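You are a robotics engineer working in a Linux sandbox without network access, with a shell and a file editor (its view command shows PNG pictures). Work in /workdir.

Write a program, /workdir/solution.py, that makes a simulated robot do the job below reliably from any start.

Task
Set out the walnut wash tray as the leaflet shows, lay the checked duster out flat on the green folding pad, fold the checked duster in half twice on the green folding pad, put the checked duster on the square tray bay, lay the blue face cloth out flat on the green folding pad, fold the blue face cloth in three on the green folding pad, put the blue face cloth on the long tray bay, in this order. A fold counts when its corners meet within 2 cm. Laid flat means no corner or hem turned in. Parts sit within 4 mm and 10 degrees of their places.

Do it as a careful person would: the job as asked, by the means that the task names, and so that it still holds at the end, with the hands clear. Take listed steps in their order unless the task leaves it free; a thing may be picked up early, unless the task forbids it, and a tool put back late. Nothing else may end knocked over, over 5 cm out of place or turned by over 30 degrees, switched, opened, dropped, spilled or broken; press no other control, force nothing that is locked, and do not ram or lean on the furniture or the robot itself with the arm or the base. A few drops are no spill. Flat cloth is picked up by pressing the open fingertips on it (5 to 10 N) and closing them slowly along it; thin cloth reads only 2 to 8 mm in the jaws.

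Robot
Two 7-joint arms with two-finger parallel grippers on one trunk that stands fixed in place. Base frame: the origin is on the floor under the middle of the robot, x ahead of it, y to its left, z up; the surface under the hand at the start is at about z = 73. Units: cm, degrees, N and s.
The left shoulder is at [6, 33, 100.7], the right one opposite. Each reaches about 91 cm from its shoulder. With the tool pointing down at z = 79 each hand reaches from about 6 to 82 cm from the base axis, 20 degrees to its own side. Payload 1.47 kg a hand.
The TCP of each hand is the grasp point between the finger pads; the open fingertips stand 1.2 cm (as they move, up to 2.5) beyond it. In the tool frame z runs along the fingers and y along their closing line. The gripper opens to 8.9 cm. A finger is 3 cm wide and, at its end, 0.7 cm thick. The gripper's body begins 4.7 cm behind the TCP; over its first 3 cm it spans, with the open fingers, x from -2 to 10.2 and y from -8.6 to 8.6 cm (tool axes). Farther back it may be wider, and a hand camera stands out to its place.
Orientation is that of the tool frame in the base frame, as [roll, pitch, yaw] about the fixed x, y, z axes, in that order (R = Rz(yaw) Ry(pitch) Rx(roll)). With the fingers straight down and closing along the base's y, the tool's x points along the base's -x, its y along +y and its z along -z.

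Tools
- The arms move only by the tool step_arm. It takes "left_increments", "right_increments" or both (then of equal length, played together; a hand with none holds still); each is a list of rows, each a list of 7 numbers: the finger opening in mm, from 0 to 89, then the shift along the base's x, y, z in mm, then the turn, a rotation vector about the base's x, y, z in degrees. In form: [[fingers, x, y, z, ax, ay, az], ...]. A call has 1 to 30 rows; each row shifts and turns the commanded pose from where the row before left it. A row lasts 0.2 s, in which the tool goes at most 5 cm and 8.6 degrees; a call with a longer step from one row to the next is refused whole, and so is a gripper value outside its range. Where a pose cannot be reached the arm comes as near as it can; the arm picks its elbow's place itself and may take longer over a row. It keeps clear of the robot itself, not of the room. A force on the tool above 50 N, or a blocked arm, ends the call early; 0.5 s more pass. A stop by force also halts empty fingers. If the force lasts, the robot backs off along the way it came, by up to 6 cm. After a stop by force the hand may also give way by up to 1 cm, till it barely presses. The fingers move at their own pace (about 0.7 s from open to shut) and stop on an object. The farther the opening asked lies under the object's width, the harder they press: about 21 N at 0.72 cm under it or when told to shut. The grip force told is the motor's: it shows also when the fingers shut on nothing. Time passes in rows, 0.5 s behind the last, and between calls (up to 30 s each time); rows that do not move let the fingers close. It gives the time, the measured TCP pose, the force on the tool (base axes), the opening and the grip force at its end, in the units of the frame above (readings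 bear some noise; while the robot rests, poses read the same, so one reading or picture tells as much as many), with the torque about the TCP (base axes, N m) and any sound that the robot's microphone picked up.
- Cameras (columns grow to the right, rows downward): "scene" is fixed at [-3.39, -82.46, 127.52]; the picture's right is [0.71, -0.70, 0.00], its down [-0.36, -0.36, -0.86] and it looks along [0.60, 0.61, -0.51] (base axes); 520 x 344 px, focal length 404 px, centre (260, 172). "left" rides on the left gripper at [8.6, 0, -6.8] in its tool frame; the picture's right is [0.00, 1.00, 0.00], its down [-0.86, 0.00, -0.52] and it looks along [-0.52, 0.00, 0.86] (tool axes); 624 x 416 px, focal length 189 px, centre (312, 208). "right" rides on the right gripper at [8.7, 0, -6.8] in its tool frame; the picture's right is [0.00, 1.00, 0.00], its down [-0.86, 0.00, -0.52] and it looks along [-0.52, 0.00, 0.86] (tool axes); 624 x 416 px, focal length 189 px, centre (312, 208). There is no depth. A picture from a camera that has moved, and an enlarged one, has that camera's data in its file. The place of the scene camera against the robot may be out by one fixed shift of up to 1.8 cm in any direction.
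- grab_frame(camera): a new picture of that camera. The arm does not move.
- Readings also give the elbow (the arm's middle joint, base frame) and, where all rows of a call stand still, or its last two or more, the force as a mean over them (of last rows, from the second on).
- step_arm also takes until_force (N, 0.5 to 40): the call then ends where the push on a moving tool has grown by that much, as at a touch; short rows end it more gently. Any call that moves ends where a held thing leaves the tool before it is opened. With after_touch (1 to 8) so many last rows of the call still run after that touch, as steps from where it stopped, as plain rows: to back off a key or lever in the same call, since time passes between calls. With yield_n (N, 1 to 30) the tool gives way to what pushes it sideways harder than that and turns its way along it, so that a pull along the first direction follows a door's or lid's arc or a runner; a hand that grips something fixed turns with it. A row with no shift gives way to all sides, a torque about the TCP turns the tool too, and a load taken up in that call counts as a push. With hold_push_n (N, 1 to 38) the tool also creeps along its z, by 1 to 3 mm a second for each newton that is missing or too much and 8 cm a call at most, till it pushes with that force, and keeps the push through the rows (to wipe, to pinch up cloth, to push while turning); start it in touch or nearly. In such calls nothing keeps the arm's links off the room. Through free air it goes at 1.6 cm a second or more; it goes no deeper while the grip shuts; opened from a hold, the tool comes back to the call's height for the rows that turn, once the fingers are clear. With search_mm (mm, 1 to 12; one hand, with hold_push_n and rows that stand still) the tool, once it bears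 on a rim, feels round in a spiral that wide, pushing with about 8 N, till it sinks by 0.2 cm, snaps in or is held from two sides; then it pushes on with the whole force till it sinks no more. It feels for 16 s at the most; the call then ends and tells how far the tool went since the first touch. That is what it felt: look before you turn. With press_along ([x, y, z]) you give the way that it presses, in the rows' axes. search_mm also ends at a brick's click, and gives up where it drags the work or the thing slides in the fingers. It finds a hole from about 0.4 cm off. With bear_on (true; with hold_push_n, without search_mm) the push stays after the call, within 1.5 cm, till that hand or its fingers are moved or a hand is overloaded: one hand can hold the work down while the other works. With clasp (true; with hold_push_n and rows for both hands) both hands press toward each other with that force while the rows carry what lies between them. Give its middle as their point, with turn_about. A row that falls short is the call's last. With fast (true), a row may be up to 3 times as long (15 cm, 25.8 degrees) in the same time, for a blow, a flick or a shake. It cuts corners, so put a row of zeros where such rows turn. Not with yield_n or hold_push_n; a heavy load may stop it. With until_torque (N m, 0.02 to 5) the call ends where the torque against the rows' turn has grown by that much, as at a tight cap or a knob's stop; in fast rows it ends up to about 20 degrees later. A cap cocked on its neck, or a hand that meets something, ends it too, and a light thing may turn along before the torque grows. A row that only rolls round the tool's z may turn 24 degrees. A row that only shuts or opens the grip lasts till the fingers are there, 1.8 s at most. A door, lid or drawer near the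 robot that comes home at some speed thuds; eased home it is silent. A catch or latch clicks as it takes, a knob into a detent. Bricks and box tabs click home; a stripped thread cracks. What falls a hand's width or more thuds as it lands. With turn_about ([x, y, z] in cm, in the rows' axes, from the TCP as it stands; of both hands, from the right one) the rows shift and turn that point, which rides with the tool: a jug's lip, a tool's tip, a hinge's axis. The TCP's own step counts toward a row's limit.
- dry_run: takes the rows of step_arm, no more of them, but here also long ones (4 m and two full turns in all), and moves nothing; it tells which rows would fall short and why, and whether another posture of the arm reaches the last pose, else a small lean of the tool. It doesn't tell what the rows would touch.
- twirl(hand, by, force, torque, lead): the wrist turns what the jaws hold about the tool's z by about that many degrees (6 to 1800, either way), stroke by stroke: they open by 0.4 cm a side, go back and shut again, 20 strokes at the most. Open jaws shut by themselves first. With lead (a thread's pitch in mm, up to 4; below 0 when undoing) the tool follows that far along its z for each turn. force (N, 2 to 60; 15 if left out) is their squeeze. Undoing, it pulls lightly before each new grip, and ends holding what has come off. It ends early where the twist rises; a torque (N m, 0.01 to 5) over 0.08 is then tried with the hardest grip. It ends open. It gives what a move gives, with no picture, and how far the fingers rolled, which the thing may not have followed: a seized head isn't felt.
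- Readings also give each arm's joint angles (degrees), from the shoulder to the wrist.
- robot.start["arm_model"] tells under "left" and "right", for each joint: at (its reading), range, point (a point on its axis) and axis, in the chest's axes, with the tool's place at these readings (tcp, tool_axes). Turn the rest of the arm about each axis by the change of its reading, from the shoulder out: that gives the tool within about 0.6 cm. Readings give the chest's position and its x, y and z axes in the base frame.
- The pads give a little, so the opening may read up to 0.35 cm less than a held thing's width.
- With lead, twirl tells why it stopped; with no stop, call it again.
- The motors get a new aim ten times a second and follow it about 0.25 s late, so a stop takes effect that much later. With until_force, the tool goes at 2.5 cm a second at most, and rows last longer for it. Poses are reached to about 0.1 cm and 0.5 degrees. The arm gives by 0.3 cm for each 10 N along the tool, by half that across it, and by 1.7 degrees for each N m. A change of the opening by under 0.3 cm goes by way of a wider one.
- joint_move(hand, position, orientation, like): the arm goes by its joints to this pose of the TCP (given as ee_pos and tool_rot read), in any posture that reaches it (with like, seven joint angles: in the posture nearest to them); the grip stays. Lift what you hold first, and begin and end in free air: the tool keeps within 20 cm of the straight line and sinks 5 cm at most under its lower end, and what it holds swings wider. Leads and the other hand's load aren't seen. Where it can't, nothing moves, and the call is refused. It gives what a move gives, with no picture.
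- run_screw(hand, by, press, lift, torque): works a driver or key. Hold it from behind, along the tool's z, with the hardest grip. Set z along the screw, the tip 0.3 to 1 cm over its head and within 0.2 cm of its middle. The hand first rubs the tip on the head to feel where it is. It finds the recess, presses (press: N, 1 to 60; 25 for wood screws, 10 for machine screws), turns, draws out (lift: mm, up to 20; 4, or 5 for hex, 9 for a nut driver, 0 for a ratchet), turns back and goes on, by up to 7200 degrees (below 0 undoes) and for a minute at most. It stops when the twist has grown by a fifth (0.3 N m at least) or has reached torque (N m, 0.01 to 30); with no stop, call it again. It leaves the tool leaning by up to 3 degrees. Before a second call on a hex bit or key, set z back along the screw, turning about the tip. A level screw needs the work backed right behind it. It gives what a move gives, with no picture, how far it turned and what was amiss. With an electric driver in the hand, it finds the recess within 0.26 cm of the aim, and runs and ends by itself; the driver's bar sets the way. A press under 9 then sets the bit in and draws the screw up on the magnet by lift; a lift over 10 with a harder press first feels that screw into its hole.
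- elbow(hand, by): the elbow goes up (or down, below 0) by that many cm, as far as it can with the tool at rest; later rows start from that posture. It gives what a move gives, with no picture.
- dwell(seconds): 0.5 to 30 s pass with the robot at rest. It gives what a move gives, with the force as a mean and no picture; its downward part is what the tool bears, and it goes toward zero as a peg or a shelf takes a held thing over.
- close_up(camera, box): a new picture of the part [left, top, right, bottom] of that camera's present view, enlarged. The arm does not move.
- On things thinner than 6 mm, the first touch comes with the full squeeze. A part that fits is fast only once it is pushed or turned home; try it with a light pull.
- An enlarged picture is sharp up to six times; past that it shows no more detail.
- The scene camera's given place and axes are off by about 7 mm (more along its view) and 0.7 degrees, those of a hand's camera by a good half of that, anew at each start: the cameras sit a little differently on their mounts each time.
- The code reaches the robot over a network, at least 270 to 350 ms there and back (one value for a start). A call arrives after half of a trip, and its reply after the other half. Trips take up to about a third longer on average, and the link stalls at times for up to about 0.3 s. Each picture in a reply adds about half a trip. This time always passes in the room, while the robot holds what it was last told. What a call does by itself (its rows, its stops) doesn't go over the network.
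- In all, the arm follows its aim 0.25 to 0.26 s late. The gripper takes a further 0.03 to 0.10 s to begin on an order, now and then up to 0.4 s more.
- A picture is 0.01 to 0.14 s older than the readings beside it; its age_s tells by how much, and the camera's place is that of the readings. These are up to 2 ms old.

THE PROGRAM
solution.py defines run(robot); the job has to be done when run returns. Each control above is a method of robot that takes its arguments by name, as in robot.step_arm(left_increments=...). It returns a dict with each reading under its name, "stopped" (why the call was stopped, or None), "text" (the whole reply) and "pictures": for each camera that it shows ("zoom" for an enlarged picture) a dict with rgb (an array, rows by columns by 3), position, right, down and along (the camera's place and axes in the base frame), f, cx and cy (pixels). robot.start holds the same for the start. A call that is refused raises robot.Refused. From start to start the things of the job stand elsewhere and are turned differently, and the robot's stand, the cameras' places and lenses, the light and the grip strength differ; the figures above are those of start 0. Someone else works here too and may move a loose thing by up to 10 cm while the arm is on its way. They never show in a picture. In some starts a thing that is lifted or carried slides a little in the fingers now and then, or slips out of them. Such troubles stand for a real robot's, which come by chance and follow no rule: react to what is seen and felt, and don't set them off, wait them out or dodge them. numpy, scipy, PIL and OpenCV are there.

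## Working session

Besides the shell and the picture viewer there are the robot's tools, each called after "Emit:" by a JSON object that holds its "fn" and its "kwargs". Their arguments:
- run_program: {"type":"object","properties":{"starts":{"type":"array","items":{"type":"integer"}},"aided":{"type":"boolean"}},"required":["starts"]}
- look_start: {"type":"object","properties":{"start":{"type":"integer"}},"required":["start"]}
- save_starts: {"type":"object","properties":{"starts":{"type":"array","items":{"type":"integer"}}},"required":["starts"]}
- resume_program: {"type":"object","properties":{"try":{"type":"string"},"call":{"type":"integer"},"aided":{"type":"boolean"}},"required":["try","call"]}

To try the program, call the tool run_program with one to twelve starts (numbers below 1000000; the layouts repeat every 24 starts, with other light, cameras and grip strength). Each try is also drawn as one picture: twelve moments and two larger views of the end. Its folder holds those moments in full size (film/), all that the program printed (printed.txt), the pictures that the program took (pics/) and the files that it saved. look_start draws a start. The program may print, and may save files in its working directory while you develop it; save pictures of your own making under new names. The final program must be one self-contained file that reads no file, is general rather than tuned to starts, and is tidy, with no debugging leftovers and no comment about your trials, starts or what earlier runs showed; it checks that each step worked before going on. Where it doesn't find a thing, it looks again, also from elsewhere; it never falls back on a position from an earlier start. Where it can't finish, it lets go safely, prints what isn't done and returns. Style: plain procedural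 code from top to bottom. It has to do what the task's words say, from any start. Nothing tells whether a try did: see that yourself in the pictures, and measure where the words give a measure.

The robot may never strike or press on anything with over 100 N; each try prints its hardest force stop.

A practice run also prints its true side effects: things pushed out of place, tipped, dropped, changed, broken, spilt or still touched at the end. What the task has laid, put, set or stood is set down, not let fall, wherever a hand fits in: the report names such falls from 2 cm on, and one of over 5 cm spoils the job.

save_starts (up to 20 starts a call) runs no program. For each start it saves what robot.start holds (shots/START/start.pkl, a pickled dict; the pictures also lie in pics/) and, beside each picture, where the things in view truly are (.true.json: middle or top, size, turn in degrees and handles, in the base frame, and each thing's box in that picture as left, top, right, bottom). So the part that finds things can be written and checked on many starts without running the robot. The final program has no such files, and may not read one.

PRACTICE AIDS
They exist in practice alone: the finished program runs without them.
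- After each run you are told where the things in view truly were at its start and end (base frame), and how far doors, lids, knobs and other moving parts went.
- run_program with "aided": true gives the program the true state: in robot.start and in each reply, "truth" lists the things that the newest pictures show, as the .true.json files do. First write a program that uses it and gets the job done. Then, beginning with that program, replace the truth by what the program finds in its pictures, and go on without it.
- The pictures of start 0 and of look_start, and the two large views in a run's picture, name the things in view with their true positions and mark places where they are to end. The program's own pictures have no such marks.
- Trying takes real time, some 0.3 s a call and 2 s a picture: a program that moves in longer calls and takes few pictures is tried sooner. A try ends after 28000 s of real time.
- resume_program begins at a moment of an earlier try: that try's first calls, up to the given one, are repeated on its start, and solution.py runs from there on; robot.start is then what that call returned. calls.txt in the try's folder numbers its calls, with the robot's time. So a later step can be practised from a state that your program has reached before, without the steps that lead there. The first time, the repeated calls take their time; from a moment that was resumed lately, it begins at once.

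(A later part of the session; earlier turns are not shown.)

```bash
cd /workdir; for s in 8 12 4 5 10 6 2 11 7 15 22 9; do echo "=== $s"; sed -n '/FOLD/,$p' runs/025_start$s/log.txt | grep -E "SLING|STACK|lifted|pinched|LOOK|TROUBLE|MISS" | sed -E 's/ mid .*//; s/rt=[0-9]+//; s/^[0-9]+s //' | cut -c1-150; done
```

```text
=== 8
#33 [pinched]  L[39.36, 7.4, 75.97] w0.59 R[59.07, 6.95, 75.95] w0.56
#36 LOOK area 213 sides [25.8, 8.5, 26.3, 8.2] gaps [0.1, 0.8, 0.3, 1.2]
#36 SLING (4.2, 0.1, 9, 0.9, 1)
#36 STACK 0 [(75.8, 8.5, 'out-2.2', 4.57), (75.9, 8.0, 'out-2.8', 4.58)]
#36 STACK 0.12 [(75.75, 7.2, 'out-2.1', 4.56), (75.85, 9.9, 'out-2.1', 4.59)]
#36 STACK 0.24 [(75.79, 7.5, 'out1.1', 4.54), (75.78, 8.9, 'out-1.2', 4.6)]
#36 STACK 0.36 [(75.87, 7.1, 'out2.6', 4.51), (75.78, 7.8, 'out0.9', 4.62)]
#36 [pinched]  L[39.02, -1.52, 75.9] w0.43 R[58.06, -3.07, 76.06] w0.63
#39 [lifted]  L[40.11, -1.31, 90.21] w0.4 R[56.18, -3.02, 89.5] w0.28
#40 LOOK area 212 sides [25.4, 8.4, 25.1, 8.6] gaps [0.2, 1.1, 0.0, 0.6]
#40 SLING (4.2, 0.2, 9, 0.9, 2)
#40 [pinched]  L[39.34, -1.8, 75.94] w0.81 R[57.57, -2.77, 76.0] w0.29
#43 [lifted]  L[40.41, -1.59, 89.95] w0.41 R[55.99, -2.83, 89.44] w0.29
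#44 LOOK area 207 sides [24.5, 7.6, 25.6, 9.0] gaps [0.1, 0.4, 0.0, 1.0]
#44 SLING (4.2, 0.1, 9, 0.9, 0)
#44 [pinched]  L[39.16, -1.22, 75.94] w0.41 R[57.18, -2.5, 76.02] w0.26
#47 [lifted]  L[40.26, -0.84, 89.93] w0.41 R[55.76, -2.53, 89.31] w0.26
#48 LOOK area 206 sides [8.5, 25.2, 8.5, 23.9] gaps [0.1, 0.6, 1.0, 0.5]
=== 12
#23 [pinched]  L[60.04, -6.5, 75.94] w0.24 R[38.73, -5.81, 75.94] w0.24
#26 LOOK area 228 sides [10.1, 24.4, 8.1, 27.0] gaps [1.1, 0.9, 0.8, 0.3]
#26 SLING (4.2, 0.2, 9, 0.9, 1)
#26 STACK 0 [(75.83, 7.0, 'out-1.8', 4.55), (75.89, 8.6, 'out-2.7', 4.55)]
#26 STACK 0.12 [(75.8, 8.7, 'out-0.7', 4.58), (75.85, 8.0, 'out-3.1', 4.58)]
#26 STACK 0.24 [(75.78, 9.2, 'out0.7', 4.56), (75.76, 7.7, 'out-2.3', 4.58)]
#26 STACK 0.36 [(75.86, 7.4, 'out1.7', 4.55), (75.78, 7.9, 'out1.1', 4.59)]
#26 [pinched]  L[39.79, 2.0, 75.94] w0.77 R[58.29, 4.13, 76.0] w0.3
#29 [lifted]  L[41.13, 2.58, 90.03] w0.39 R[57.33, 3.63, 89.67] w0.22
#30 LOOK area 230 sides [10.3, 24.3, 8.2, 25.7] gaps [0.4, 0.6, 0.9, 0.6]
#30 SLING (4.2, 0.1, 9, 0.9, 2)
#30 [pinched]  L[40.03, 1.77, 75.92] w0.42 R[57.77, 4.79, 76.02] w0.27
#33 [lifted]  L[41.11, 2.14, 89.79] w0.42 R[56.6, 4.19, 89.58] w0.23
#34 LOOK area 211 sides [10.2, 24.4, 7.5, 24.3] gaps [0.3, 0.6, 0.5, 1.2]
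#34 SLING (4.2, 0.2, 9, 0.9, 0)
#34 [pinched]  L[40.31, 2.03, 75.92] w0.76 R[57.46, 4.96, 76.02] w0.89
#37 [lifted]  L[41.18, 2.8, 89.69] w0.39 R[56.22, 3.95, 89.37] w0.33
#38 LOOK area 198 sides [7.9, 23.6, 8.7, 24.6] gaps [0.4, 0.7, 0.6, 1.6]
=== 4
#24 [pinched]  L[57.7, -5.89, 75.94] w0.26 R[37.3, -5.32, 75.96] w0.52
#27 LOOK area 232 sides [10.4, 25.2, 8.2, 25.6] gaps [0.7, 0.9, 0.7, 0.4]
#27 SLING (4.2, 0.1, 9, 0.7, 1)
#27 STACK 0 [(75.86, 7.5, 'out-2.4', 4.27), (75.89, 8.6, 'out-2.3', 4.56)]
#27 STACK 0.12 [(75.77, 7.2, 'out-2.2', 4.63), (75.83, 7.9, 'out-1.9', 4.55)]
#27 STACK 0.24 [(75.79, 7.2, 'out0.7', 4.49), (75.75, 7.7, 'out-1.3', 4.58)]
#27 STACK 0.36 [(75.83, 7.9, 'out2.3', 4.54), (75.75, 8.0, 'out1.4', 4.6)]
#27 [pinched]  L[38.46, 2.16, 75.94] w0.66 R[56.75, 3.98, 76.03] w0.62
#30 [lifted]  L[40.64, 2.97, 92.03] w0.53 R[53.76, 3.09, 91.72] w0.34
#31 LOOK area 219 sides [10.3, 23.5, 8.1, 25.1] gaps [0.9, 0.4, 0.7, 0.5]
#31 SLING (4.2, 0.2, 9, 0.7, 2)
#31 [pinched]  L[38.63, 2.88, 75.97] w1.11 R[55.87, 3.76, 75.97] w0.36
#34 [lifted]  L[41.1, 3.6, 91.54] w0.52 R[53.64, 2.88, 91.21] w0.36
#35 LOOK area 221 sides [10.1, 24.9, 8.2, 24.4] gaps [0.5, 0.1, 1.4, 0.0]
#35 SLING (4.2, 0.1, 9, 0.7, 0)
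#35 [pinched]  L[38.42, 3.18, 75.94] w0.64 R[55.97, 2.66, 76.0] w0.28
#38 [lifted]  L[40.6, 3.37, 91.7] w0.65 R[53.28, 2.36, 91.21] w0.28
#39 LOOK area 217 sides [9.2, 25.7, 8.9, 23.4] gaps [0.1, 0.5, 1.7, 0.1]
=== 5
#42 TROUBLE the left hand did not get there ^^^^^^^^^^^^^^^^^^^^^^^^^^^^^^^^^^^^^|  File "solution.py", line 1198, in approach|    move(high, pose(7),
=== 10
#24 [pinched]  L[36.5, 12.66, 75.94] w0.22 R[58.49, 13.01, 76.0] w0.8
#27 LOOK area 218 sides [8.1, 26.6, 8.5, 26.3] gaps [0.1, 0.8, 0.8, 0.8]
#27 SLING (4.2, 0.1, 9, 0.9, 1)
#27 STACK 0 [(75.76, 6.6, 'out-2.5', 4.5), (75.88, 8.4, 'out-2.9', 4.55)]
#27 STACK 0.12 [(75.79, 7.0, 'out-1.5', 4.54), (75.83, 7.9, 'out-2.8', 4.55)]
#27 STACK 0.24 [(75.78, 8.3, 'out0.5', 4.52), (75.78, 8.3, 'out-0.7', 4.54)]
#27 STACK 0.36 [(75.84, 7.9, 'out2.1', 4.5), (75.74, 9.1, 'out0.6', 4.6)]
#27 [pinched]  L[37.88, 4.09, 76.09] w1.0 R[56.97, 5.4, 75.96] w1.11
#30 [lifted]  L[38.92, 4.24, 90.13] w1.0 R[55.42, 5.31, 89.63] w1.07
#31 LOOK area 200 sides [8.2, 24.0, 8.5, 24.8] gaps [1.0, 0.6, 0.2, 0.1]
#31 SLING (4.2, 0.2, 9, 0.9, 2)
#31 [pinched]  L[39.25, 4.99, 76.02] w0.32 R[56.56, 5.37, 75.96] w0.98
#34 [lifted]  L[39.96, 5.77, 89.56] w0.32 R[55.21, 4.84, 89.12] w0.88
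#35 LOOK area 206 sides [8.9, 23.4, 8.7, 24.2] gaps [1.0, 0.4, 0.3, 0.6]
#35 SLING (4.2, 0.1, 9, 0.9, 0)
#35 [pinched]  L[39.94, 5.97, 76.07] w0.67 R[56.57, 5.33, 76.11] w0.37
#38 [lifted]  L[40.66, 6.33, 89.43] w0.34 R[55.43, 5.05, 89.32] w0.37
#39 LOOK area 214 sides [8.9, 24.1, 8.9, 24.8] gaps [1.7, 1.1, 0.8, 0.3]
=== 6
#43 [pinched]  L[55.3, -11.5, 75.92] w0.23 R[35.16, -11.43, 75.95] w0.98
#46 LOOK area 226 sides [25.5, 9.9, 25.8, 7.9] gaps [0.4, 0.7, 0.3, 0.1]
#46 SLING (4.2, 0.2, 9, 0.9, 1)
#46 STACK 0 [(75.78, 8.5, 'out-2.2', 4.55), (75.87, 8.3, 'out-3.0', 4.6)]
#46 STACK 0.12 [(75.75, 7.6, 'out-1.4', 4.59), (75.82, 7.7, 'out-2.7', 4.58)]
#46 STACK 0.24 [(75.78, 8.4, 'out1.4', 4.55), (75.75, 8.7, 'out-2.1', 4.62)]
#46 STACK 0.36 [(75.83, 8.5, 'out2.5', 4.51), (75.66, 6.9, 'out-2.9', 4.57)]
#46 [pinched]  L[35.48, -3.8, 75.95] w1.1 R[54.26, -4.41, 75.94] w1.18
#49 [lifted]  L[37.02, -3.66, 90.05] w1.03 R[52.85, -4.56, 89.42] w1.1
#50 LOOK area 219 sides [23.7, 9.4, 25.2, 8.9] gaps [1.2, 0.2, 0.8, 0.1]
#50 SLING (4.2, 0.1, 9, 0.9, 2)
#50 [pinched]  L[36.81, -3.9, 75.94] w0.73 R[54.12, -3.31, 76.0] w0.83
#53 [lifted]  L[37.65, -3.68, 89.6] w0.73 R[52.7, -3.11, 89.38] w0.69
#54 LOOK area 219 sides [9.1, 24.1, 8.9, 24.7] gaps [0.1, 0.8, 0.6, 0.4]
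#54 SLING (4.2, 0.2, 9, 0.9, 0)
#54 [pinched]  L[36.9, -3.62, 75.93] w0.66 R[54.37, -3.59, 76.0] w0.93
#57 [lifted]  L[37.89, -3.78, 89.63] w0.66 R[52.79, -3.5, 89.51] w0.67
#58 LOOK area 194 sides [8.2, 24.5, 8.3, 23.2] gaps [0.0, 1.5, 0.3, 0.5]
=== 2
#24 [pinched]  L[33.52, 12.52, 75.95] w0.33 R[53.64, 12.64, 75.88] w0.0
#24 MISS ['right']
#24 [pinched]  L[33.52, 12.51, 75.98] w0.33 R[53.86, 12.5, 75.92] w0.23
#27 LOOK area 272 sides [7.1, 25.4, 15.1, 25.3] gaps [0.1, 0.1, 1.0, 1.7]
#27 SLING (4.2, 0.1, 9, 0.7, 1)
#27 STACK 0 [(75.86, 7.3, 'out-2.0', 4.52), (75.9, 9.9, 'out-2.6', 4.57)]
#27 STACK 0.12 [(75.81, 6.9, 'out-1.3', 4.51), (75.84, 7.4, 'out-1.7', 4.56)]
#27 STACK 0.24 [(75.8, 8.6, 'out0.2', 4.48), (75.81, 7.4, 'out-2.7', 4.56)]
#27 STACK 0.36 [(75.83, 8.9, 'out2.4', 4.55), (75.79, 9.0, 'out0.3', 4.56)]
#27 [pinched]  L[34.36, 3.67, 75.95] w0.39 R[51.88, 7.64, 76.02] w0.63
#30 [lifted]  L[36.36, 4.14, 92.02] w0.36 R[49.16, 6.69, 91.56] w0.27
#31 LOOK area 220 sides [8.1, 24.3, 10.3, 23.8] gaps [0.2, 0.0, 0.3, 0.5]
#31 SLING (4.2, 0.2, 9, 0.7, 2)
#31 [pinched]  L[34.83, 3.51, 75.95] w0.67 R[51.08, 9.31, 76.21] w0.63
#34 [lifted]  L[36.77, 4.41, 91.39] w0.44 R[48.6, 7.44, 91.0] w0.3
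#35 LOOK area 215 sides [8.0, 23.8, 10.4, 23.3] gaps [0.4, 0.2, 0.4, 0.3]
#35 SLING (4.2, 0.1, 9, 0.7, 0)
#35 [pinched]  L[34.84, 3.99, 75.93] w0.42 R[50.62, 9.12, 76.06] w1.07
#38 [lifted]  L[36.57, 4.88, 91.39] w0.35 R[48.1, 7.57, 91.06] w1.07
#39 LOOK area 195 sides [9.8, 24.7, 9.9, 19.7] gaps [0.2, 3.2, 2.3, 0.4]
=== 11
#30 [pinched]  L[32.54, 12.91, 75.96] w0.32 R[53.22, 13.14, 75.93] w0.4
#33 LOOK area 210 sides [25.9, 8.6, 26.9, 7.7] gaps [0.3, 0.2, 0.8, 1.3]
#33 SLING (4.2, 0.2, 9, 0.7, 1)
#33 STACK 0 [(75.82, 8.5, 'out-2.5', 4.58), (75.92, 8.4, 'out-2.6', 4.59)]
#33 STACK 0.12 [(75.75, 7.8, 'out-2.5', 4.59), (75.84, 8.4, 'out-2.3', 4.6)]
#33 STACK 0.24 [(75.78, 9.6, 'out0.4', 4.55), (75.8, 8.1, 'out-1.6', 4.54)]
#33 STACK 0.36 [(75.84, 8.3, 'out2.2', 4.52), (75.78, 7.4, 'out1.4', 4.59)]
#33 [pinched]  L[32.72, 4.16, 75.99] w0.38 R[52.11, 3.49, 76.07] w0.34
#36 [lifted]  L[35.28, 4.4, 92.28] w0.38 R[49.01, 3.54, 91.83] w0.32
#37 LOOK area 210 sides [27.4, 8.0, 23.0, 10.2] gaps [2.4, 1.1, 1.2, 0.3]
#37 SLING (4.2, 0.1, 9, 0.7, 2)
#37 [pinched]  L[33.14, 2.47, 76.01] w0.42 R[51.66, 3.07, 76.34] w0.37
#40 [lifted]  L[35.3, 2.5, 92.1] w0.42 R[48.69, 2.93, 91.37] w0.34
#41 LOOK area 209 sides [10.5, 26.1, 7.3, 24.5] gaps [1.0, 2.9, 0.7, 0.8]
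#41 SLING (4.2, 0.2, 9, 0.7, 0)
#41 [pinched]  L[33.84, 1.53, 76.0] w0.68 R[52.24, 4.2, 76.02] w1.17
#44 [lifted]  L[36.32, 2.27, 91.98] w0.5 R[49.08, 4.06, 91.48] w1.13
#45 LOOK area 210 sides [25.3, 8.7, 22.7, 10.3] gaps [3.0, 0.9, 1.0, 0.6]
=== 7
#25 [pinched]  L[34.22, 7.6, 75.93] w0.32 R[55.22, 7.55, 75.96] w0.55
#28 LOOK area 206 sides [8.5, 25.7, 7.7, 26.8] gaps [0.7, 0.5, 0.1, 1.4]
#28 SLING (4.2, 0.1, 9, 0.9, 1)
#28 STACK 0 [(75.8, 7.6, 'out-2.6', 4.64), (76.05, 6.3, 'out-2.3', 4.61)]
#28 STACK 0.12 [(75.75, 8.1, 'out-1.7', 4.64), (75.87, 9.2, 'out-2.5', 4.59)]
#28 STACK 0.24 [(75.76, 8.3, 'out0.4', 4.59), (75.84, 8.6, 'out-2.6', 4.58)]
#28 STACK 0.36 [(75.84, 8.5, 'out2.6', 4.58), (75.83, 8.5, 'out-0.5', 4.63)]
#28 [pinched]  L[35.54, -2.08, 76.02] w0.33 R[54.56, -1.11, 76.22] w0.55
#31 [lifted]  L[36.5, -1.97, 90.13] w0.33 R[53.07, -1.09, 89.44] w0.33
#32 LOOK area 227 sides [9.7, 22.2, 10.5, 26.9] gaps [1.1, 0.2, 0.0, 1.9]
#32 SLING (4.2, 0.2, 9, 0.9, 2)
#32 [pinched]  L[36.64, -1.94, 76.03] w0.45 R[54.59, 0.65, 76.08] w0.62
#35 [lifted]  L[37.79, -1.67, 90.09] w0.45 R[53.33, 1.1, 89.49] w0.39
#36 LOOK area 233 sides [11.5, 23.0, 8.2, 25.1] gaps [1.1, 0.8, 0.6, 0.7]
#36 SLING (4.2, 0.1, 9, 0.9, 0)
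#36 [pinched]  L[37.18, -1.19, 76.08] w1.18 R[53.92, 1.93, 76.03] w0.48
#39 [lifted]  L[38.14, -0.53, 89.62] w1.18 R[52.9, 1.7, 89.01] w0.41
#40 LOOK area 211 sides [9.8, 23.8, 8.9, 23.4] gaps [0.6, 1.5, 0.2, 1.1]
=== 15
#24 [pinched]  L[38.28, 12.87, 75.91] w0.28 R[59.32, 12.32, 75.95] w0.56
#27 LOOK area 222 sides [25.6, 9.2, 24.9, 8.5] gaps [0.1, 0.2, 0.2, 0.2]
#27 SLING (4.2, 0.2, 9, 0.9, 1)
#27 STACK 0 [(75.75, 6.9, 'out-2.1', 4.49), (75.87, 8.1, 'out-2.6', 4.61)]
#27 STACK 0.12 [(75.74, 8.4, 'out-1.2', 4.61), (75.82, 8.5, 'out-2.2', 4.63)]
#27 STACK 0.24 [(75.78, 7.9, 'out1.2', 4.56), (75.79, 9.3, 'out-1.3', 4.56)]
#27 STACK 0.36 [(75.86, 7.0, 'out3.2', 4.56), (75.74, 8.3, 'out0.5', 4.61)]
#27 [pinched]  L[39.44, 2.19, 75.95] w0.62 R[57.49, 1.5, 75.98] w1.01
#30 [lifted]  L[40.53, 2.34, 89.92] w0.6 R[56.16, 1.23, 89.34] w1.01
#31 LOOK area 216 sides [23.8, 8.9, 24.6, 9.2] gaps [0.3, 0.1, 1.5, 0.6]
#31 SLING (4.2, 0.1, 9, 0.9, 2)
#31 [pinched]  L[39.92, 2.24, 75.99] w0.85 R[57.38, 1.83, 76.1] w1.09
#34 [lifted]  L[40.84, 2.47, 89.67] w0.7 R[55.65, 1.89, 89.16] w1.09
#35 LOOK area 213 sides [9.6, 24.4, 8.6, 23.7] gaps [1.0, 0.2, 0.5, 1.1]
#35 SLING (4.2, 0.2, 9, 0.9, 0)
#35 [pinched]  L[39.05, 1.72, 75.94] w0.67 R[56.12, 2.7, 75.99] w1.16
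#38 [lifted]  L[39.86, 2.01, 89.68] w0.56 R[54.76, 2.62, 89.16] w1.11
#39 LOOK area 196 sides [26.9, 8.6, 22.6, 8.8] gaps [3.0, 2.2, 0.6, 0.1]
=== 22
#31 [pinched]  L[43.44, 7.79, 75.96] w0.62 R[64.23, 8.24, 75.99] w0.62
#34 LOOK area 233 sides [24.9, 8.5, 25.7, 10.3] gaps [0.3, 0.5, 0.5, 1.6]
#34 SLING (4.2, 0.1, 9, 0.7, 1)
#34 STACK 0 [(75.81, 6.5, 'out-3.0', 4.56), (75.9, 8.1, 'out-1.8', 4.54)]
#34 STACK 0.12 [(75.75, 6.9, 'out-0.1', 4.52), (75.81, 8.4, 'out-2.6', 4.56)]
#34 STACK 0.24 [(75.8, 8.0, 'out1.2', 4.52), (75.77, 8.5, 'out-0.7', 4.57)]
#34 STACK 0.36 [(75.86, 6.8, 'out3.1', 4.55), (75.78, 8.0, 'out1.8', 4.57)]
#34 [pinched]  L[44.67, -0.05, 75.91] w0.77 R[62.99, -1.4, 76.0] w0.35
#37 [lifted]  L[47.33, 0.26, 92.15] w0.62 R[59.92, -2.14, 91.82] w0.35
#38 LOOK area 208 sides [24.3, 9.6, 23.8, 7.8] gaps [0.4, 1.3, 0.4, 0.2]
#38 SLING (4.2, 0.2, 9, 0.7, 2)
#38 [pinched]  L[45.41, -1.27, 75.95] w0.93 R[62.21, -0.75, 75.98] w0.73
#41 [lifted]  L[47.28, -1.17, 91.35] w0.85 R[59.81, -2.04, 91.11] w0.52
#42 LOOK area 212 sides [23.3, 10.0, 24.2, 7.8] gaps [0.1, 0.1, 0.9, 0.6]
#42 SLING (4.2, 0.1, 9, 0.7, 0)
#42 [pinched]  L[45.25, -0.61, 75.92] w0.67 R[62.0, -0.3, 75.98] w0.79
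#45 [lifted]  L[47.7, -0.37, 91.4] w0.48 R[59.6, -1.48, 91.3] w0.38
#46 LOOK area 193 sides [8.5, 24.2, 9.3, 20.9] gaps [0.3, 1.8, 0.8, 0.1]
=== 9
#25 [pinched]  L[50.95, -11.79, 75.94] w0.55 R[29.21, -10.47, 75.96] w0.25
#28 LOOK area 227 sides [9.7, 26.5, 7.4, 27.1] gaps [0.6, 0.7, 0.1, 0.2]
#28 SLING (4.2, 0.2, 9, 0.7, 1)
#28 STACK 0 [(75.82, 8.0, 'out-2.2', 4.58), (75.9, 9.2, 'out-2.3', 4.59)]
#28 STACK 0.12 [(75.76, 8.8, 'out-1.1', 4.57), (75.87, 7.9, 'out-2.4', 4.61)]
#28 STACK 0.24 [(75.77, 8.5, 'out0.6', 4.52), (75.78, 7.3, 'out-1.1', 4.55)]
#28 STACK 0.36 [(75.86, 7.4, 'out2.2', 4.54), (75.76, 8.3, 'out0.3', 4.6)]
#28 [pinched]  L[30.29, -3.66, 75.92] w0.46 R[50.11, -2.54, 76.01] w0.34
#31 [lifted]  L[33.2, -3.05, 92.44] w0.43 R[47.12, -2.84, 91.95] w0.34
#32 LOOK area 212 sides [9.5, 25.5, 7.6, 25.0] gaps [1.0, 0.8, 0.7, 0.1]
#32 SLING (4.2, 0.1, 9, 0.7, 2)
#32 [pinched]  L[30.31, -3.67, 75.92] w0.46 R[48.59, -3.12, 76.03] w0.76
#35 [lifted]  L[32.62, -2.91, 92.0] w0.39 R[45.92, -3.75, 91.61] w0.68
#36 LOOK area 210 sides [9.7, 24.6, 7.6, 24.6] gaps [0.6, 0.1, 0.4, 0.3]
#36 SLING (4.2, 0.2, 9, 0.7, 0)
#36 [pinched]  L[30.97, -3.14, 75.92] w0.48 R[48.41, -3.79, 75.96] w0.83
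#39 [lifted]  L[33.21, -2.86, 91.78] w0.39 R[45.84, -3.88, 91.24] w0.48
#40 LOOK area 197 sides [9.0, 25.9, 7.4, 22.5] gaps [0.2, 1.1, 0.7, 0.1]
```

```bash
cd /workdir; ls; wc -l src/*.py; cat src/a_base.py
```

```text
dev
pics
runs
shots
solution.py
src
src_v14
src_v15
src_v16
src_v17
src_v18
src_v19
src_v20
src_v21
start0
   459 src/a_base.py
   556 src/b_tray.py
   712 src/c_cloth.py
   116 src/x_exp1.py
    16 src/x_exp10.py
    53 src/x_exp11.py
    39 src/x_exp2.py
    39 src/x_exp3.py
    48 src/x_exp4.py
    44 src/x_exp5.py
    54 src/x_exp6.py
    48 src/x_exp7.py
    56 src/x_exp8.py
    44 src/x_exp9.py
     8 src/x_grip.py
    23 src/x_head.py
    25 src/x_noise.py
    11 src/x_tray.py
  2351 total
import itertools
import math
import re
from collections import namedtuple
import time, pickle  # DEV

import cv2
import numpy as np
from scipy.ndimage import gaussian_filter1d, map_coordinates
from scipy.optimize import least_squares
from scipy.spatial.transform import Rotation

# Lengths are in cm, angles in degrees, jaw openings in mm.
HANDS = ('left', 'right')
SIDE = {'left': 1, 'right': -1}
OTHER = {'left': 'right', 'right': 'left'}
OUTWARD = {'left': 270, 'right': 90}        # yaw at which a hand's camera is on its outer side
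FINGERS_DOWN = np.diag([-1.0, 1.0, -1.0])
CAMERA_PLACE = np.array([8.6, 0.0, -6.8])   # in the tool frame
TIP = 2.5                                   # the fingertips stand this far beyond the TCP
SHORTEST, LONGEST = 19.0, 62.5              # the arm's stretch from shoulder to wrist
TABLE_Z = 73.0
PAD_Z = 73.3
PAD_HALF = 17.0
PAD_COLOUR = np.array([72.0, 88.0, 80.0])   # every picture is balanced so that the pad has this colour
UP = np.array([0.0, 0.0, 1.0])
AHEAD, LEFT = np.eye(2)

state = {}


class Trouble(Exception):
    """A step did not work."""


def log(*a):  # DEV
    open('log.txt', 'a').write(f"{state['reading']['clock']:.0f}s #{state['npic']} " + ' '.join(str(np.round(x, 2).tolist()) if isinstance(x, (np.ndarray, float)) else str(x) for x in a) + '\n')  # DEV
def tell(tag):  # DEV
    r = state['reading']; log(f"[{tag}] rt={time.time()-state['t0']:.0f} L{r['left_ee_pos']} w{r['left_width']} R{r['right_ee_pos']} w{r['right_width']}")  # DEV
def truth(name):  # DEV
    t = state.get('truth', {}).get(name); return np.array([*t['centre'], t['yaw'], t['tilt']]) if t and 'centre' in t else np.zeros(5)  # DEV
# ---------------------------------------------------------------- geometry

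def unit(v):
    return np.asarray(v, float) / max(np.linalg.norm(v), 1e-9)


def norm(v):
    return float(np.linalg.norm(v))


def cross(a, b):
    return a[..., 0] * b[..., 1] - a[..., 1] * b[..., 0]


def left_of(v):
    return np.array([-v[1], v[0]])


def heading(v):
    return math.degrees(math.atan2(v[1], v[0]))


def direction(angle):
    return np.array([math.cos(math.radians(angle)), math.sin(math.radians(angle))])


def at(xy, z):
    return np.array([xy[0], xy[1], z], float)


def nearest_turn(angle, to, period):
    return to + (angle - to + period / 2) % period - period / 2


# ---------------------------------------------------------------- moving the arms
# An attitude is (yaw, lean x, lean y): the tool is turned by the yaw, which is counted on
# through the wrist's range, and its fingertips are then swung towards the lean's direction.

def tool_axes(attitude):
    lean = Rotation.from_rotvec([attitude[2], -attitude[1], 0], degrees=True)
    return (lean * Rotation.from_euler('z', attitude[0], degrees=True)).as_matrix() @ FINGERS_DOWN


def keep(reply):
    if 'left_ee_pos' in reply:
        state['reading'] = reply
    state['replies'].append({k: v for k, v in reply.items() if k != 'pictures'})  # DEV
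    state.setdefault('truth', {}).update({t['name']: t for t in reply.get('truth') or []})  # DEV
    state['npic'] += len(reply.get('pictures') or {})  # DEV
    return reply


def place(hand):
    return np.array(state['reading'][hand + '_ee_pos'], float)


def axes(hand):
    return Rotation.from_euler('xyz', state['reading'][hand + '_tool_rot'], degrees=True).as_matrix()


def jaws(hand):
    return state['reading'][hand + '_width']


def bearing(hand, point):
    return heading(np.asarray(point)[:2] - state['shoulder'][hand][:2])


def attitude_of(hand):
    """The measured attitude, with the yaw that the wrist's last joint tells."""
    fingers = axes(hand)[:, 2]
    lean = unit(fingers[:2]) * math.degrees(math.acos(np.clip(-fingers[2], -1, 1)))
    turned = Rotation.from_rotvec([-lean[1], lean[0], 0], degrees=True).as_matrix() @ axes(hand) @ FINGERS_DOWN
    wrist = bearing(hand, place(hand)) + 180 + SIDE[hand] * state['reading'][hand + '_joint angles'][6]
    return np.array([nearest_turn(heading(turned[:, 0]), wrist, 360), *lean])


def begin(robot):
    state.clear()
    state.update(robot=robot, reading=robot.start)
    state.update(t0=time.time(), replies=[], npic=0); keep(robot.start)  # DEV
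    model, chest = robot.start['arm_model'], np.array(robot.start['chest position'])
    state['shoulder'] = {hand: chest + model[hand]['point'][0] for hand in HANDS}
    state['attitude'] = {hand: attitude_of(hand) for hand in HANDS}
    state['grip'] = {hand: 89 for hand in HANDS}
    state['aim'] = {hand: place(hand) for hand in HANDS}
    state['mount'] = {hand: np.zeros(7) for hand in HANDS}
    state['gain'] = {hand: np.ones(3) for hand in HANDS}


def stretch(hand, point, attitude):
    """How far the wrist is from the shoulder."""
    fingers = tool_axes(attitude)[:, 2]
    wrist = np.asarray(point) - 24.7 * fingers - state['shoulder'][hand]
    along = wrist @ fingers
    return math.hypot(along, norm(wrist - along * fingers) - 7.6)


def in_reach(hand, point, attitude):
    return SHORTEST < stretch(hand, point, attitude) < LONGEST


def in_range(hand, point, yaw):
    """Whether the wrist can be turned to the yaw there."""
    return abs(yaw - bearing(hand, point) - 180) < 165


def leaned_to_reach(hand, point, attitude):
    """The attitude, leaned away from the shoulder or towards it as far as the point needs."""
    away = np.r_[0, direction(bearing(hand, point))] * (1 if stretch(hand, point, attitude) > 40 else -1)
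    for lean in range(0, 80, 2):
        if in_reach(hand, point, attitude + lean * away):
            return attitude + lean * away
    return attitude


def goal(point=None, yaw=None, lean=None, grip=None):
    """Where a hand is to go; what is left out stays as it is."""
    return point, yaw, lean, grip


def waypoints(legs, hands):
    """One pose and opening for each row. A leg maps hands to goals, and may give
    'step' (cm a row), 'rows' (the least number) and 'ease' (the jaws move along with the rows)."""
    now = {h: np.r_[aim(h), state['attitude'][h], state['grip'][h]] for h in hands}
    points = []
    for leg in legs:
        ends, count = {}, leg.get('rows', 1)
        for h in hands:
            end = now[h].copy()
            for part, value in zip((slice(0, 3), 3, slice(4, 6), 6), leg.get(h, goal())):
                if value is not None:
                    end[part] = value
            end[3:6] = leaned_to_reach(h, end[:3], end[3:6])
            turn = norm(end[3:6] - now[h][3:6])
            count = max(count, math.ceil(norm(end[:3] - now[h][:3]) / leg.get('step', 4.5)), math.ceil(turn / 8))
            ends[h] = end
        for i in range(1, count + 1):
            points.append({h: now[h] + (ends[h] - now[h]) * i / count for h in hands})
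            if not leg.get('ease'):
                for h in hands:
                    points[-1][h][6] = ends[h][6]
        now = ends
    return points


def aim(hand):
    """The commanded place, which the measured one scatters about by a millimetre."""
    off = state['aim'][hand] - place(hand)
    return place(hand) + 0.7 * off * (abs(off) < 0.25)


def increments(points, hands):
    """The rows that lead through the waypoints, and the waypoint that each row belongs to."""
    now = {h: (aim(h), axes(h)) for h in hands}
    rows, owners = {h: [] for h in hands}, []
    for i, point in enumerate(points):
        steps = {}
        for h in hands:
            after = point[h][:3], tool_axes(point[h][3:6])
            turn = Rotation.from_matrix(after[1] @ now[h][1].T).as_rotvec(degrees=True)
            steps[h], now[h] = np.r_[10 * (after[0] - now[h][0]), turn], after
        parts = max(1, *(math.ceil(max(norm(s[:3]) / 49.5, norm(s[3:]) / 8.55)) for s in steps.values()))
        for h in hands:
            rows[h] += [[float(np.clip(point[h][6], 0, 89)), *(steps[h] / parts).tolist()]] * parts
        owners += [i] * parts
    return {h + '_increments': rows[h][:30] for h in hands}, owners[:31]


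def move(*legs, **options):
    """Runs the legs. Returns True if a touch that was asked for ended them."""
    hands = [h for h in HANDS if any(h in leg for leg in legs)]
    points = waypoints(legs, hands)
    while points:
        rows, owners = increments(points, hands)
        reply = keep(state['robot'].step_arm(**rows, **options))
        early = re.search(r'row (\d+)', reply['text'])
        done = min(int(early.group(1)) if early else 30, len(owners))
        last = points[owners[done - 1]]
        for h in hands:
            state['aim'][h], state['attitude'][h], state['grip'][h] = last[h][:3], last[h][3:6], last[h][6]
        stopped = reply['stopped']
        if early and not stopped: log('early', reply['text'][early.start():][:90].split('\n')[0])  # DEV
        if stopped and ('as was asked' in stopped or 'it sank' in stopped):
            return True
        if stopped and ('held' in state or 'left the tool' not in stopped):
            for h in hands:
                state['attitude'][h] = attitude_of(h)
            raise Trouble(stopped)
        points = points[owners[done - 1] + 1:] if early or done == len(owners) else points[owners[done]:]
    if 'hold_push_n' not in options:
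        for h in hands:
            off = Rotation.from_matrix(axes(h) @ tool_axes(last[h][3:6]).T).magnitude()
            if norm(place(h) - last[h][:3]) > 2 or math.degrees(off) > 8:
                state['attitude'][h] = attitude_of(h)
                log('short', h, last[h], place(h), state['attitude'][h], state['reading'][h + '_joint angles'])  # DEV
                raise Trouble('the %s hand did not get there' % h)
    return False


def tidy_posture(hand, slack=40):
    """Brings the elbow up over the line from shoulder to hand, if the arm can."""
    side, angle = SIDE[hand], bearing(hand, place(hand))
    joints = state['reading'][hand + '_joint angles']
    if abs(joints[2]) < slack and abs(joints[4]) < 90:
        return
    like = [-side * angle, 0, 0, 120, 0, 60, side * (state['attitude'][hand][0] - angle - 180)]
    try:
        keep(state['robot'].joint_move(hand=hand, position=place(hand).tolist(), like=[float(a) for a in like],
                                       orientation=list(state['reading'][hand + '_tool_rot'])))
    except state['robot'].Refused:
        return
    state['attitude'][hand] = attitude_of(hand)
    log('tidied', hand, joints, state['reading'][hand + '_joint angles'])  # DEV


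def yaw_to_close_along(hand, point, closing, prefer):
    """The yaw, within the wrist's range, at which the jaws close along that direction."""
    middle = bearing(hand, point) + 180
    yaw = nearest_turn(heading(closing) + 90, prefer, 180)
    return yaw - 180 * np.sign(yaw - middle) if abs(yaw - middle) > 168 else yaw


def park(hand):
    """A goal that keeps the hand high up and to its own side of the pad."""
    pad = state['pad']
    return goal([min(pad[0] - 5, 40), pad[1] + 33 * SIDE[hand], 104], OUTWARD[hand], (0, 0), 89)


# ---------------------------------------------------------------- cameras

def project(pic, points):
    d = np.asarray(points, float) - pic['position']
    depth = d @ pic['along']
    return np.stack([pic['cx'] + pic['f'] * (d @ pic['right']) / depth,
                     pic['cy'] + pic['f'] * (d @ pic['down']) / depth], -1)


def rays(pic, pixels):
    pixels = np.asarray(pixels, float)
    return pic['along'] + ((pixels[..., :1] - pic['cx']) * pic['right']
                           + (pixels[..., 1:] - pic['cy']) * pic['down']) / pic['f']


def on_plane(pic, pixels, z):
    d = rays(pic, pixels)
    return (pic['position'] + d * (z - pic['position'][2]) / d[..., 2:])[..., :2]


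def triangulate(pics, pixels):
    a, b = np.zeros((3, 3)), np.zeros(3)
    for pic, pixel in zip(pics, pixels):
        d = unit(rays(pic, pixel))
        across = np.eye(3) - np.outer(d, d)
        a += across
        b += across @ pic['position']
    return np.linalg.solve(a, b)


def remounted(pic, mount):
    """The picture with its camera shifted, turned and refocused by the mount's seven errors."""
    frame = np.stack([pic['right'], pic['down'], pic['along']], 1)
    right, down, along = (frame @ Rotation.from_rotvec(mount[3:6], degrees=True).as_matrix()).T
    return dict(pic, position=pic['position'] + frame @ mount[:3], right=right, down=down, along=along,
                f=pic['f'] * (1 + mount[6] / 100))


def develop(hand, pic):
    pic = dict(pic, **{key: np.array(pic[key], float) for key in ('position', 'right', 'down', 'along')})
    pic['rgb'] = (np.asarray(pic['rgb']) * state['gain'][hand]).astype(np.float32)
    return remounted(pic, state['mount'][hand])


def picture(hand):
    return develop(hand, keep(state['robot'].grab_frame(camera=hand))['pictures'][hand])


def close_up(hand, point, half):
    """An enlarged picture that takes in so many cm above and below the point."""
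    frame = axes(hand)
    view = dict(position=place(hand) + frame @ CAMERA_PLACE, right=frame[:, 1], down=frame @ [-0.856, 0, -0.517],
                along=frame @ [-0.517, 0, 0.856], f=189.3, cx=312, cy=208)
    rows = min(half * view['f'] / ((np.asarray(point) - view['position']) @ view['along']), 207)
    size = np.array([1.5 * rows, rows])
    middle = np.clip(project(view, point), size, [624, 416] - size)
    box = [int(v) for v in np.r_[middle - size, middle + size]]
    return develop(hand, keep(state['robot'].close_up(camera=hand, box=box))['pictures']['zoom'])


def viewpoint(point, height, yaw, tip=20):
    """A goal with the camera straight over the point; tip swings the fingers towards the camera's side."""
    lean = -tip * direction(yaw)
    return goal(np.asarray(point) + height * UP - tool_axes([yaw, *lean]) @ CAMERA_PLACE, yaw, lean, 89)


def sample(pic, image, points):
    """The image's values where the points appear; not a number outside the picture."""
    pixels = project(pic, points) - 0.5
    return map_coordinates(image, [pixels[..., 1], pixels[..., 0]], order=1, cval=np.nan)


def hues(pic, blur=0.8):
    """How much redder and how much bluer than green each pixel is (logarithms), and its green."""
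    rgb = cv2.GaussianBlur(pic['rgb'], (0, 0), blur) + 2
    return np.log(rgb[..., 0] / rgb[..., 1]), np.log(rgb[..., 2] / rgb[..., 1]), rgb[..., 1]


def patches(mask, least):
    """The connected parts of the mask that have so many pixels, largest first."""
    count, labels, stats, _ = cv2.connectedComponentsWithStats(mask.astype(np.uint8))
    order = 1 + np.argsort(-stats[1:, cv2.CC_STAT_AREA])
    return [labels == i for i in order if stats[i, cv2.CC_STAT_AREA] >= least]


def border(mask):
    lines = cv2.findContours(mask.astype(np.uint8), cv2.RETR_EXTERNAL, cv2.CHAIN_APPROX_NONE)[0]
    return max(lines, key=len)[:, 0] + 0.5


def all_pixels(pic):
    rows, columns = pic['rgb'].shape[:2]
    return np.stack(np.meshgrid(np.arange(columns), np.arange(rows)), -1) + 0.5


# ---------------------------------------------------------------- the pad, and the cameras' mounts

def rough_pad(pic):
    """Middle and turn of the dark green square in the picture, or None."""
    red, blue, green = hues(pic, 1.5)
    bright = (green > np.percentile(green, 70)) & (pic['rgb'].max(2) < 250)
    if not bright.any():
        return None
    red, blue, green = red - np.median(red[bright]), blue - np.median(blue[bright]), green / np.median(green[bright])
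    for patch in patches((abs(red + 0.27) < 0.13) & (abs(blue - 0.05) < 0.1) & (green > 0.2) & (green < 0.7), 1500):
        middle, size, turn = cv2.minAreaRect(on_plane(pic, border(patch), PAD_Z).astype(np.float32))
        if max(abs(size[0] - 2 * PAD_HALF), abs(size[1] - 2 * PAD_HALF)) < 4:
            return np.array([*middle, nearest_turn(turn, 0, 90)])
    return None


def pad_edges(pad):
    """Points along the pad's four edges, and their outward normals."""
    normals = np.repeat([direction(pad[2] + 90 * k) for k in range(4)], 40, 0)
    along = np.tile(np.linspace(-16, 16, 40), 4)[:, None]
    return pad[:2] + PAD_HALF * normals + along * normals[:, ::-1] * [-1, 1], normals


def pad_edge_pixels(pic, pad, reach):
    """Where the pad gives way to the table near each edge point, and at which points this is seen."""
    points, normals = pad_edges(pad)
    lines = points[:, None] + normals[:, None] * np.arange(-reach, reach, 0.04)[:, None]
    lines = np.dstack([lines, np.full(lines.shape[:2], PAD_Z)])
    red, green = sample(pic, pic['rgb'][..., 0], lines), sample(pic, pic['rgb'][..., 1], lines)
    inside, outside = red[:, :3].mean(1), red[:, -3:].mean(1)
    seen = np.nonzero((green[:, :3].mean(1) > 1.1 * inside) & (inside > 25) & (outside > 1.8 * inside)
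                      & (green[:, -3:].mean(1) > 0.8 * outside))[0]
    half, red, pixels = (inside + outside)[seen] / 2, red[seen], project(pic, lines[seen])
    row, i = np.arange(len(seen)), np.argmax(red > half[:, None], 1).clip(1)
    part = ((half - red[row, i - 1]) / np.maximum(red[row, i] - red[row, i - 1], 1e-3)).clip(0, 1)
    return pixels[row, i - 1] + (pixels[row, i] - pixels[row, i - 1]) * part[:, None], seen


def fit_mount(pics, pad):
    """The mount errors and the pad's place that best explain the pad's edges in the pictures."""
    fit = np.r_[np.zeros(7), pad, PAD_Z]
    for reach in (1.8, 0.9, 0.7):
        found = [pad_edge_pixels(remounted(pic, fit[:7]), fit[7:10], reach) for pic in pics]

        def misfit(x):
            points, normals = pad_edges(x[7:10])
            gaps = [((on_plane(remounted(pic, x[:7]), pixels, x[10]) - points[seen]) * normals[seen]).sum(1)
                    for pic, (pixels, seen) in zip(pics, found)]
            return np.r_[np.concatenate(gaps) / 0.03, x[:6] / 0.5, x[6] / 2, (x[10] - PAD_Z) / 0.1]

        result = least_squares(misfit, fit, loss='soft_l1')
        fit = result.x
    log('mount', fit, [len(s) for _, s in found], float(np.median(abs(result.fun)) * 0.03))  # DEV
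    if min(len(seen) for _, seen in found) < 40 or np.median(abs(result.fun)) > 3:
        raise Trouble('the edges of the pad are not clear')
    return fit[:7], fit[7:10]


def find_pad(hand):
    """Looks down on the table from several places until the pad shows."""
    for x, y in ((42, 0), (42, 15), (42, -15), (32, 0), (52, 0)):
        move({hand: viewpoint([x, y, PAD_Z], 38, OUTWARD[hand], 15)})
        pad = rough_pad(picture(hand))
        if pad is not None:
            return pad
    raise Trouble('the green pad was not found')


def calibrate(hand):
    """Balances the hand camera's colours on the pad, and finds its mount errors from three views of it."""
    pad, side, pics = state['pad'], SIDE[hand], []
    for shift, height, yaw, tip in (((0, 3 * side), 36, OUTWARD[hand], 15), ((8, 0), 25, 180, -5),
                                    ((0, -3 * side), 32, 360 - OUTWARD[hand], 30)):
        move({hand: viewpoint(at(pad[:2] + shift, PAD_Z), height, yaw, tip)})
        pics.append(picture(hand))
    grid = np.array([at(pad[:2] + [x, y], PAD_Z) for x in range(-10, 11, 2) for y in range(-10, 11, 2)])
    gain = PAD_COLOUR / [np.nanmedian(sample(pics[0], pics[0]['rgb'][..., k], grid)) for k in range(3)]
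    pics = [dict(pic, rgb=(pic['rgb'] * gain).astype(np.float32)) for pic in pics]
    state['mount'][hand], state['pad'] = fit_mount(pics, pad)
    state['gain'][hand] = gain


def get_ready():
    """Finds the pad and calibrates both hand cameras on it."""
    move({h: goal([38, 38 * SIDE[h], 104], lean=(0, 0), grip=89) for h in HANDS})
    move({h: goal(yaw=OUTWARD[h]) for h in HANDS})
    for hand in HANDS:
        tidy_posture(hand)
    state['pad'] = find_pad('left')
    for hand in HANDS:
        calibrate(hand)
        move({hand: park(hand)})
```

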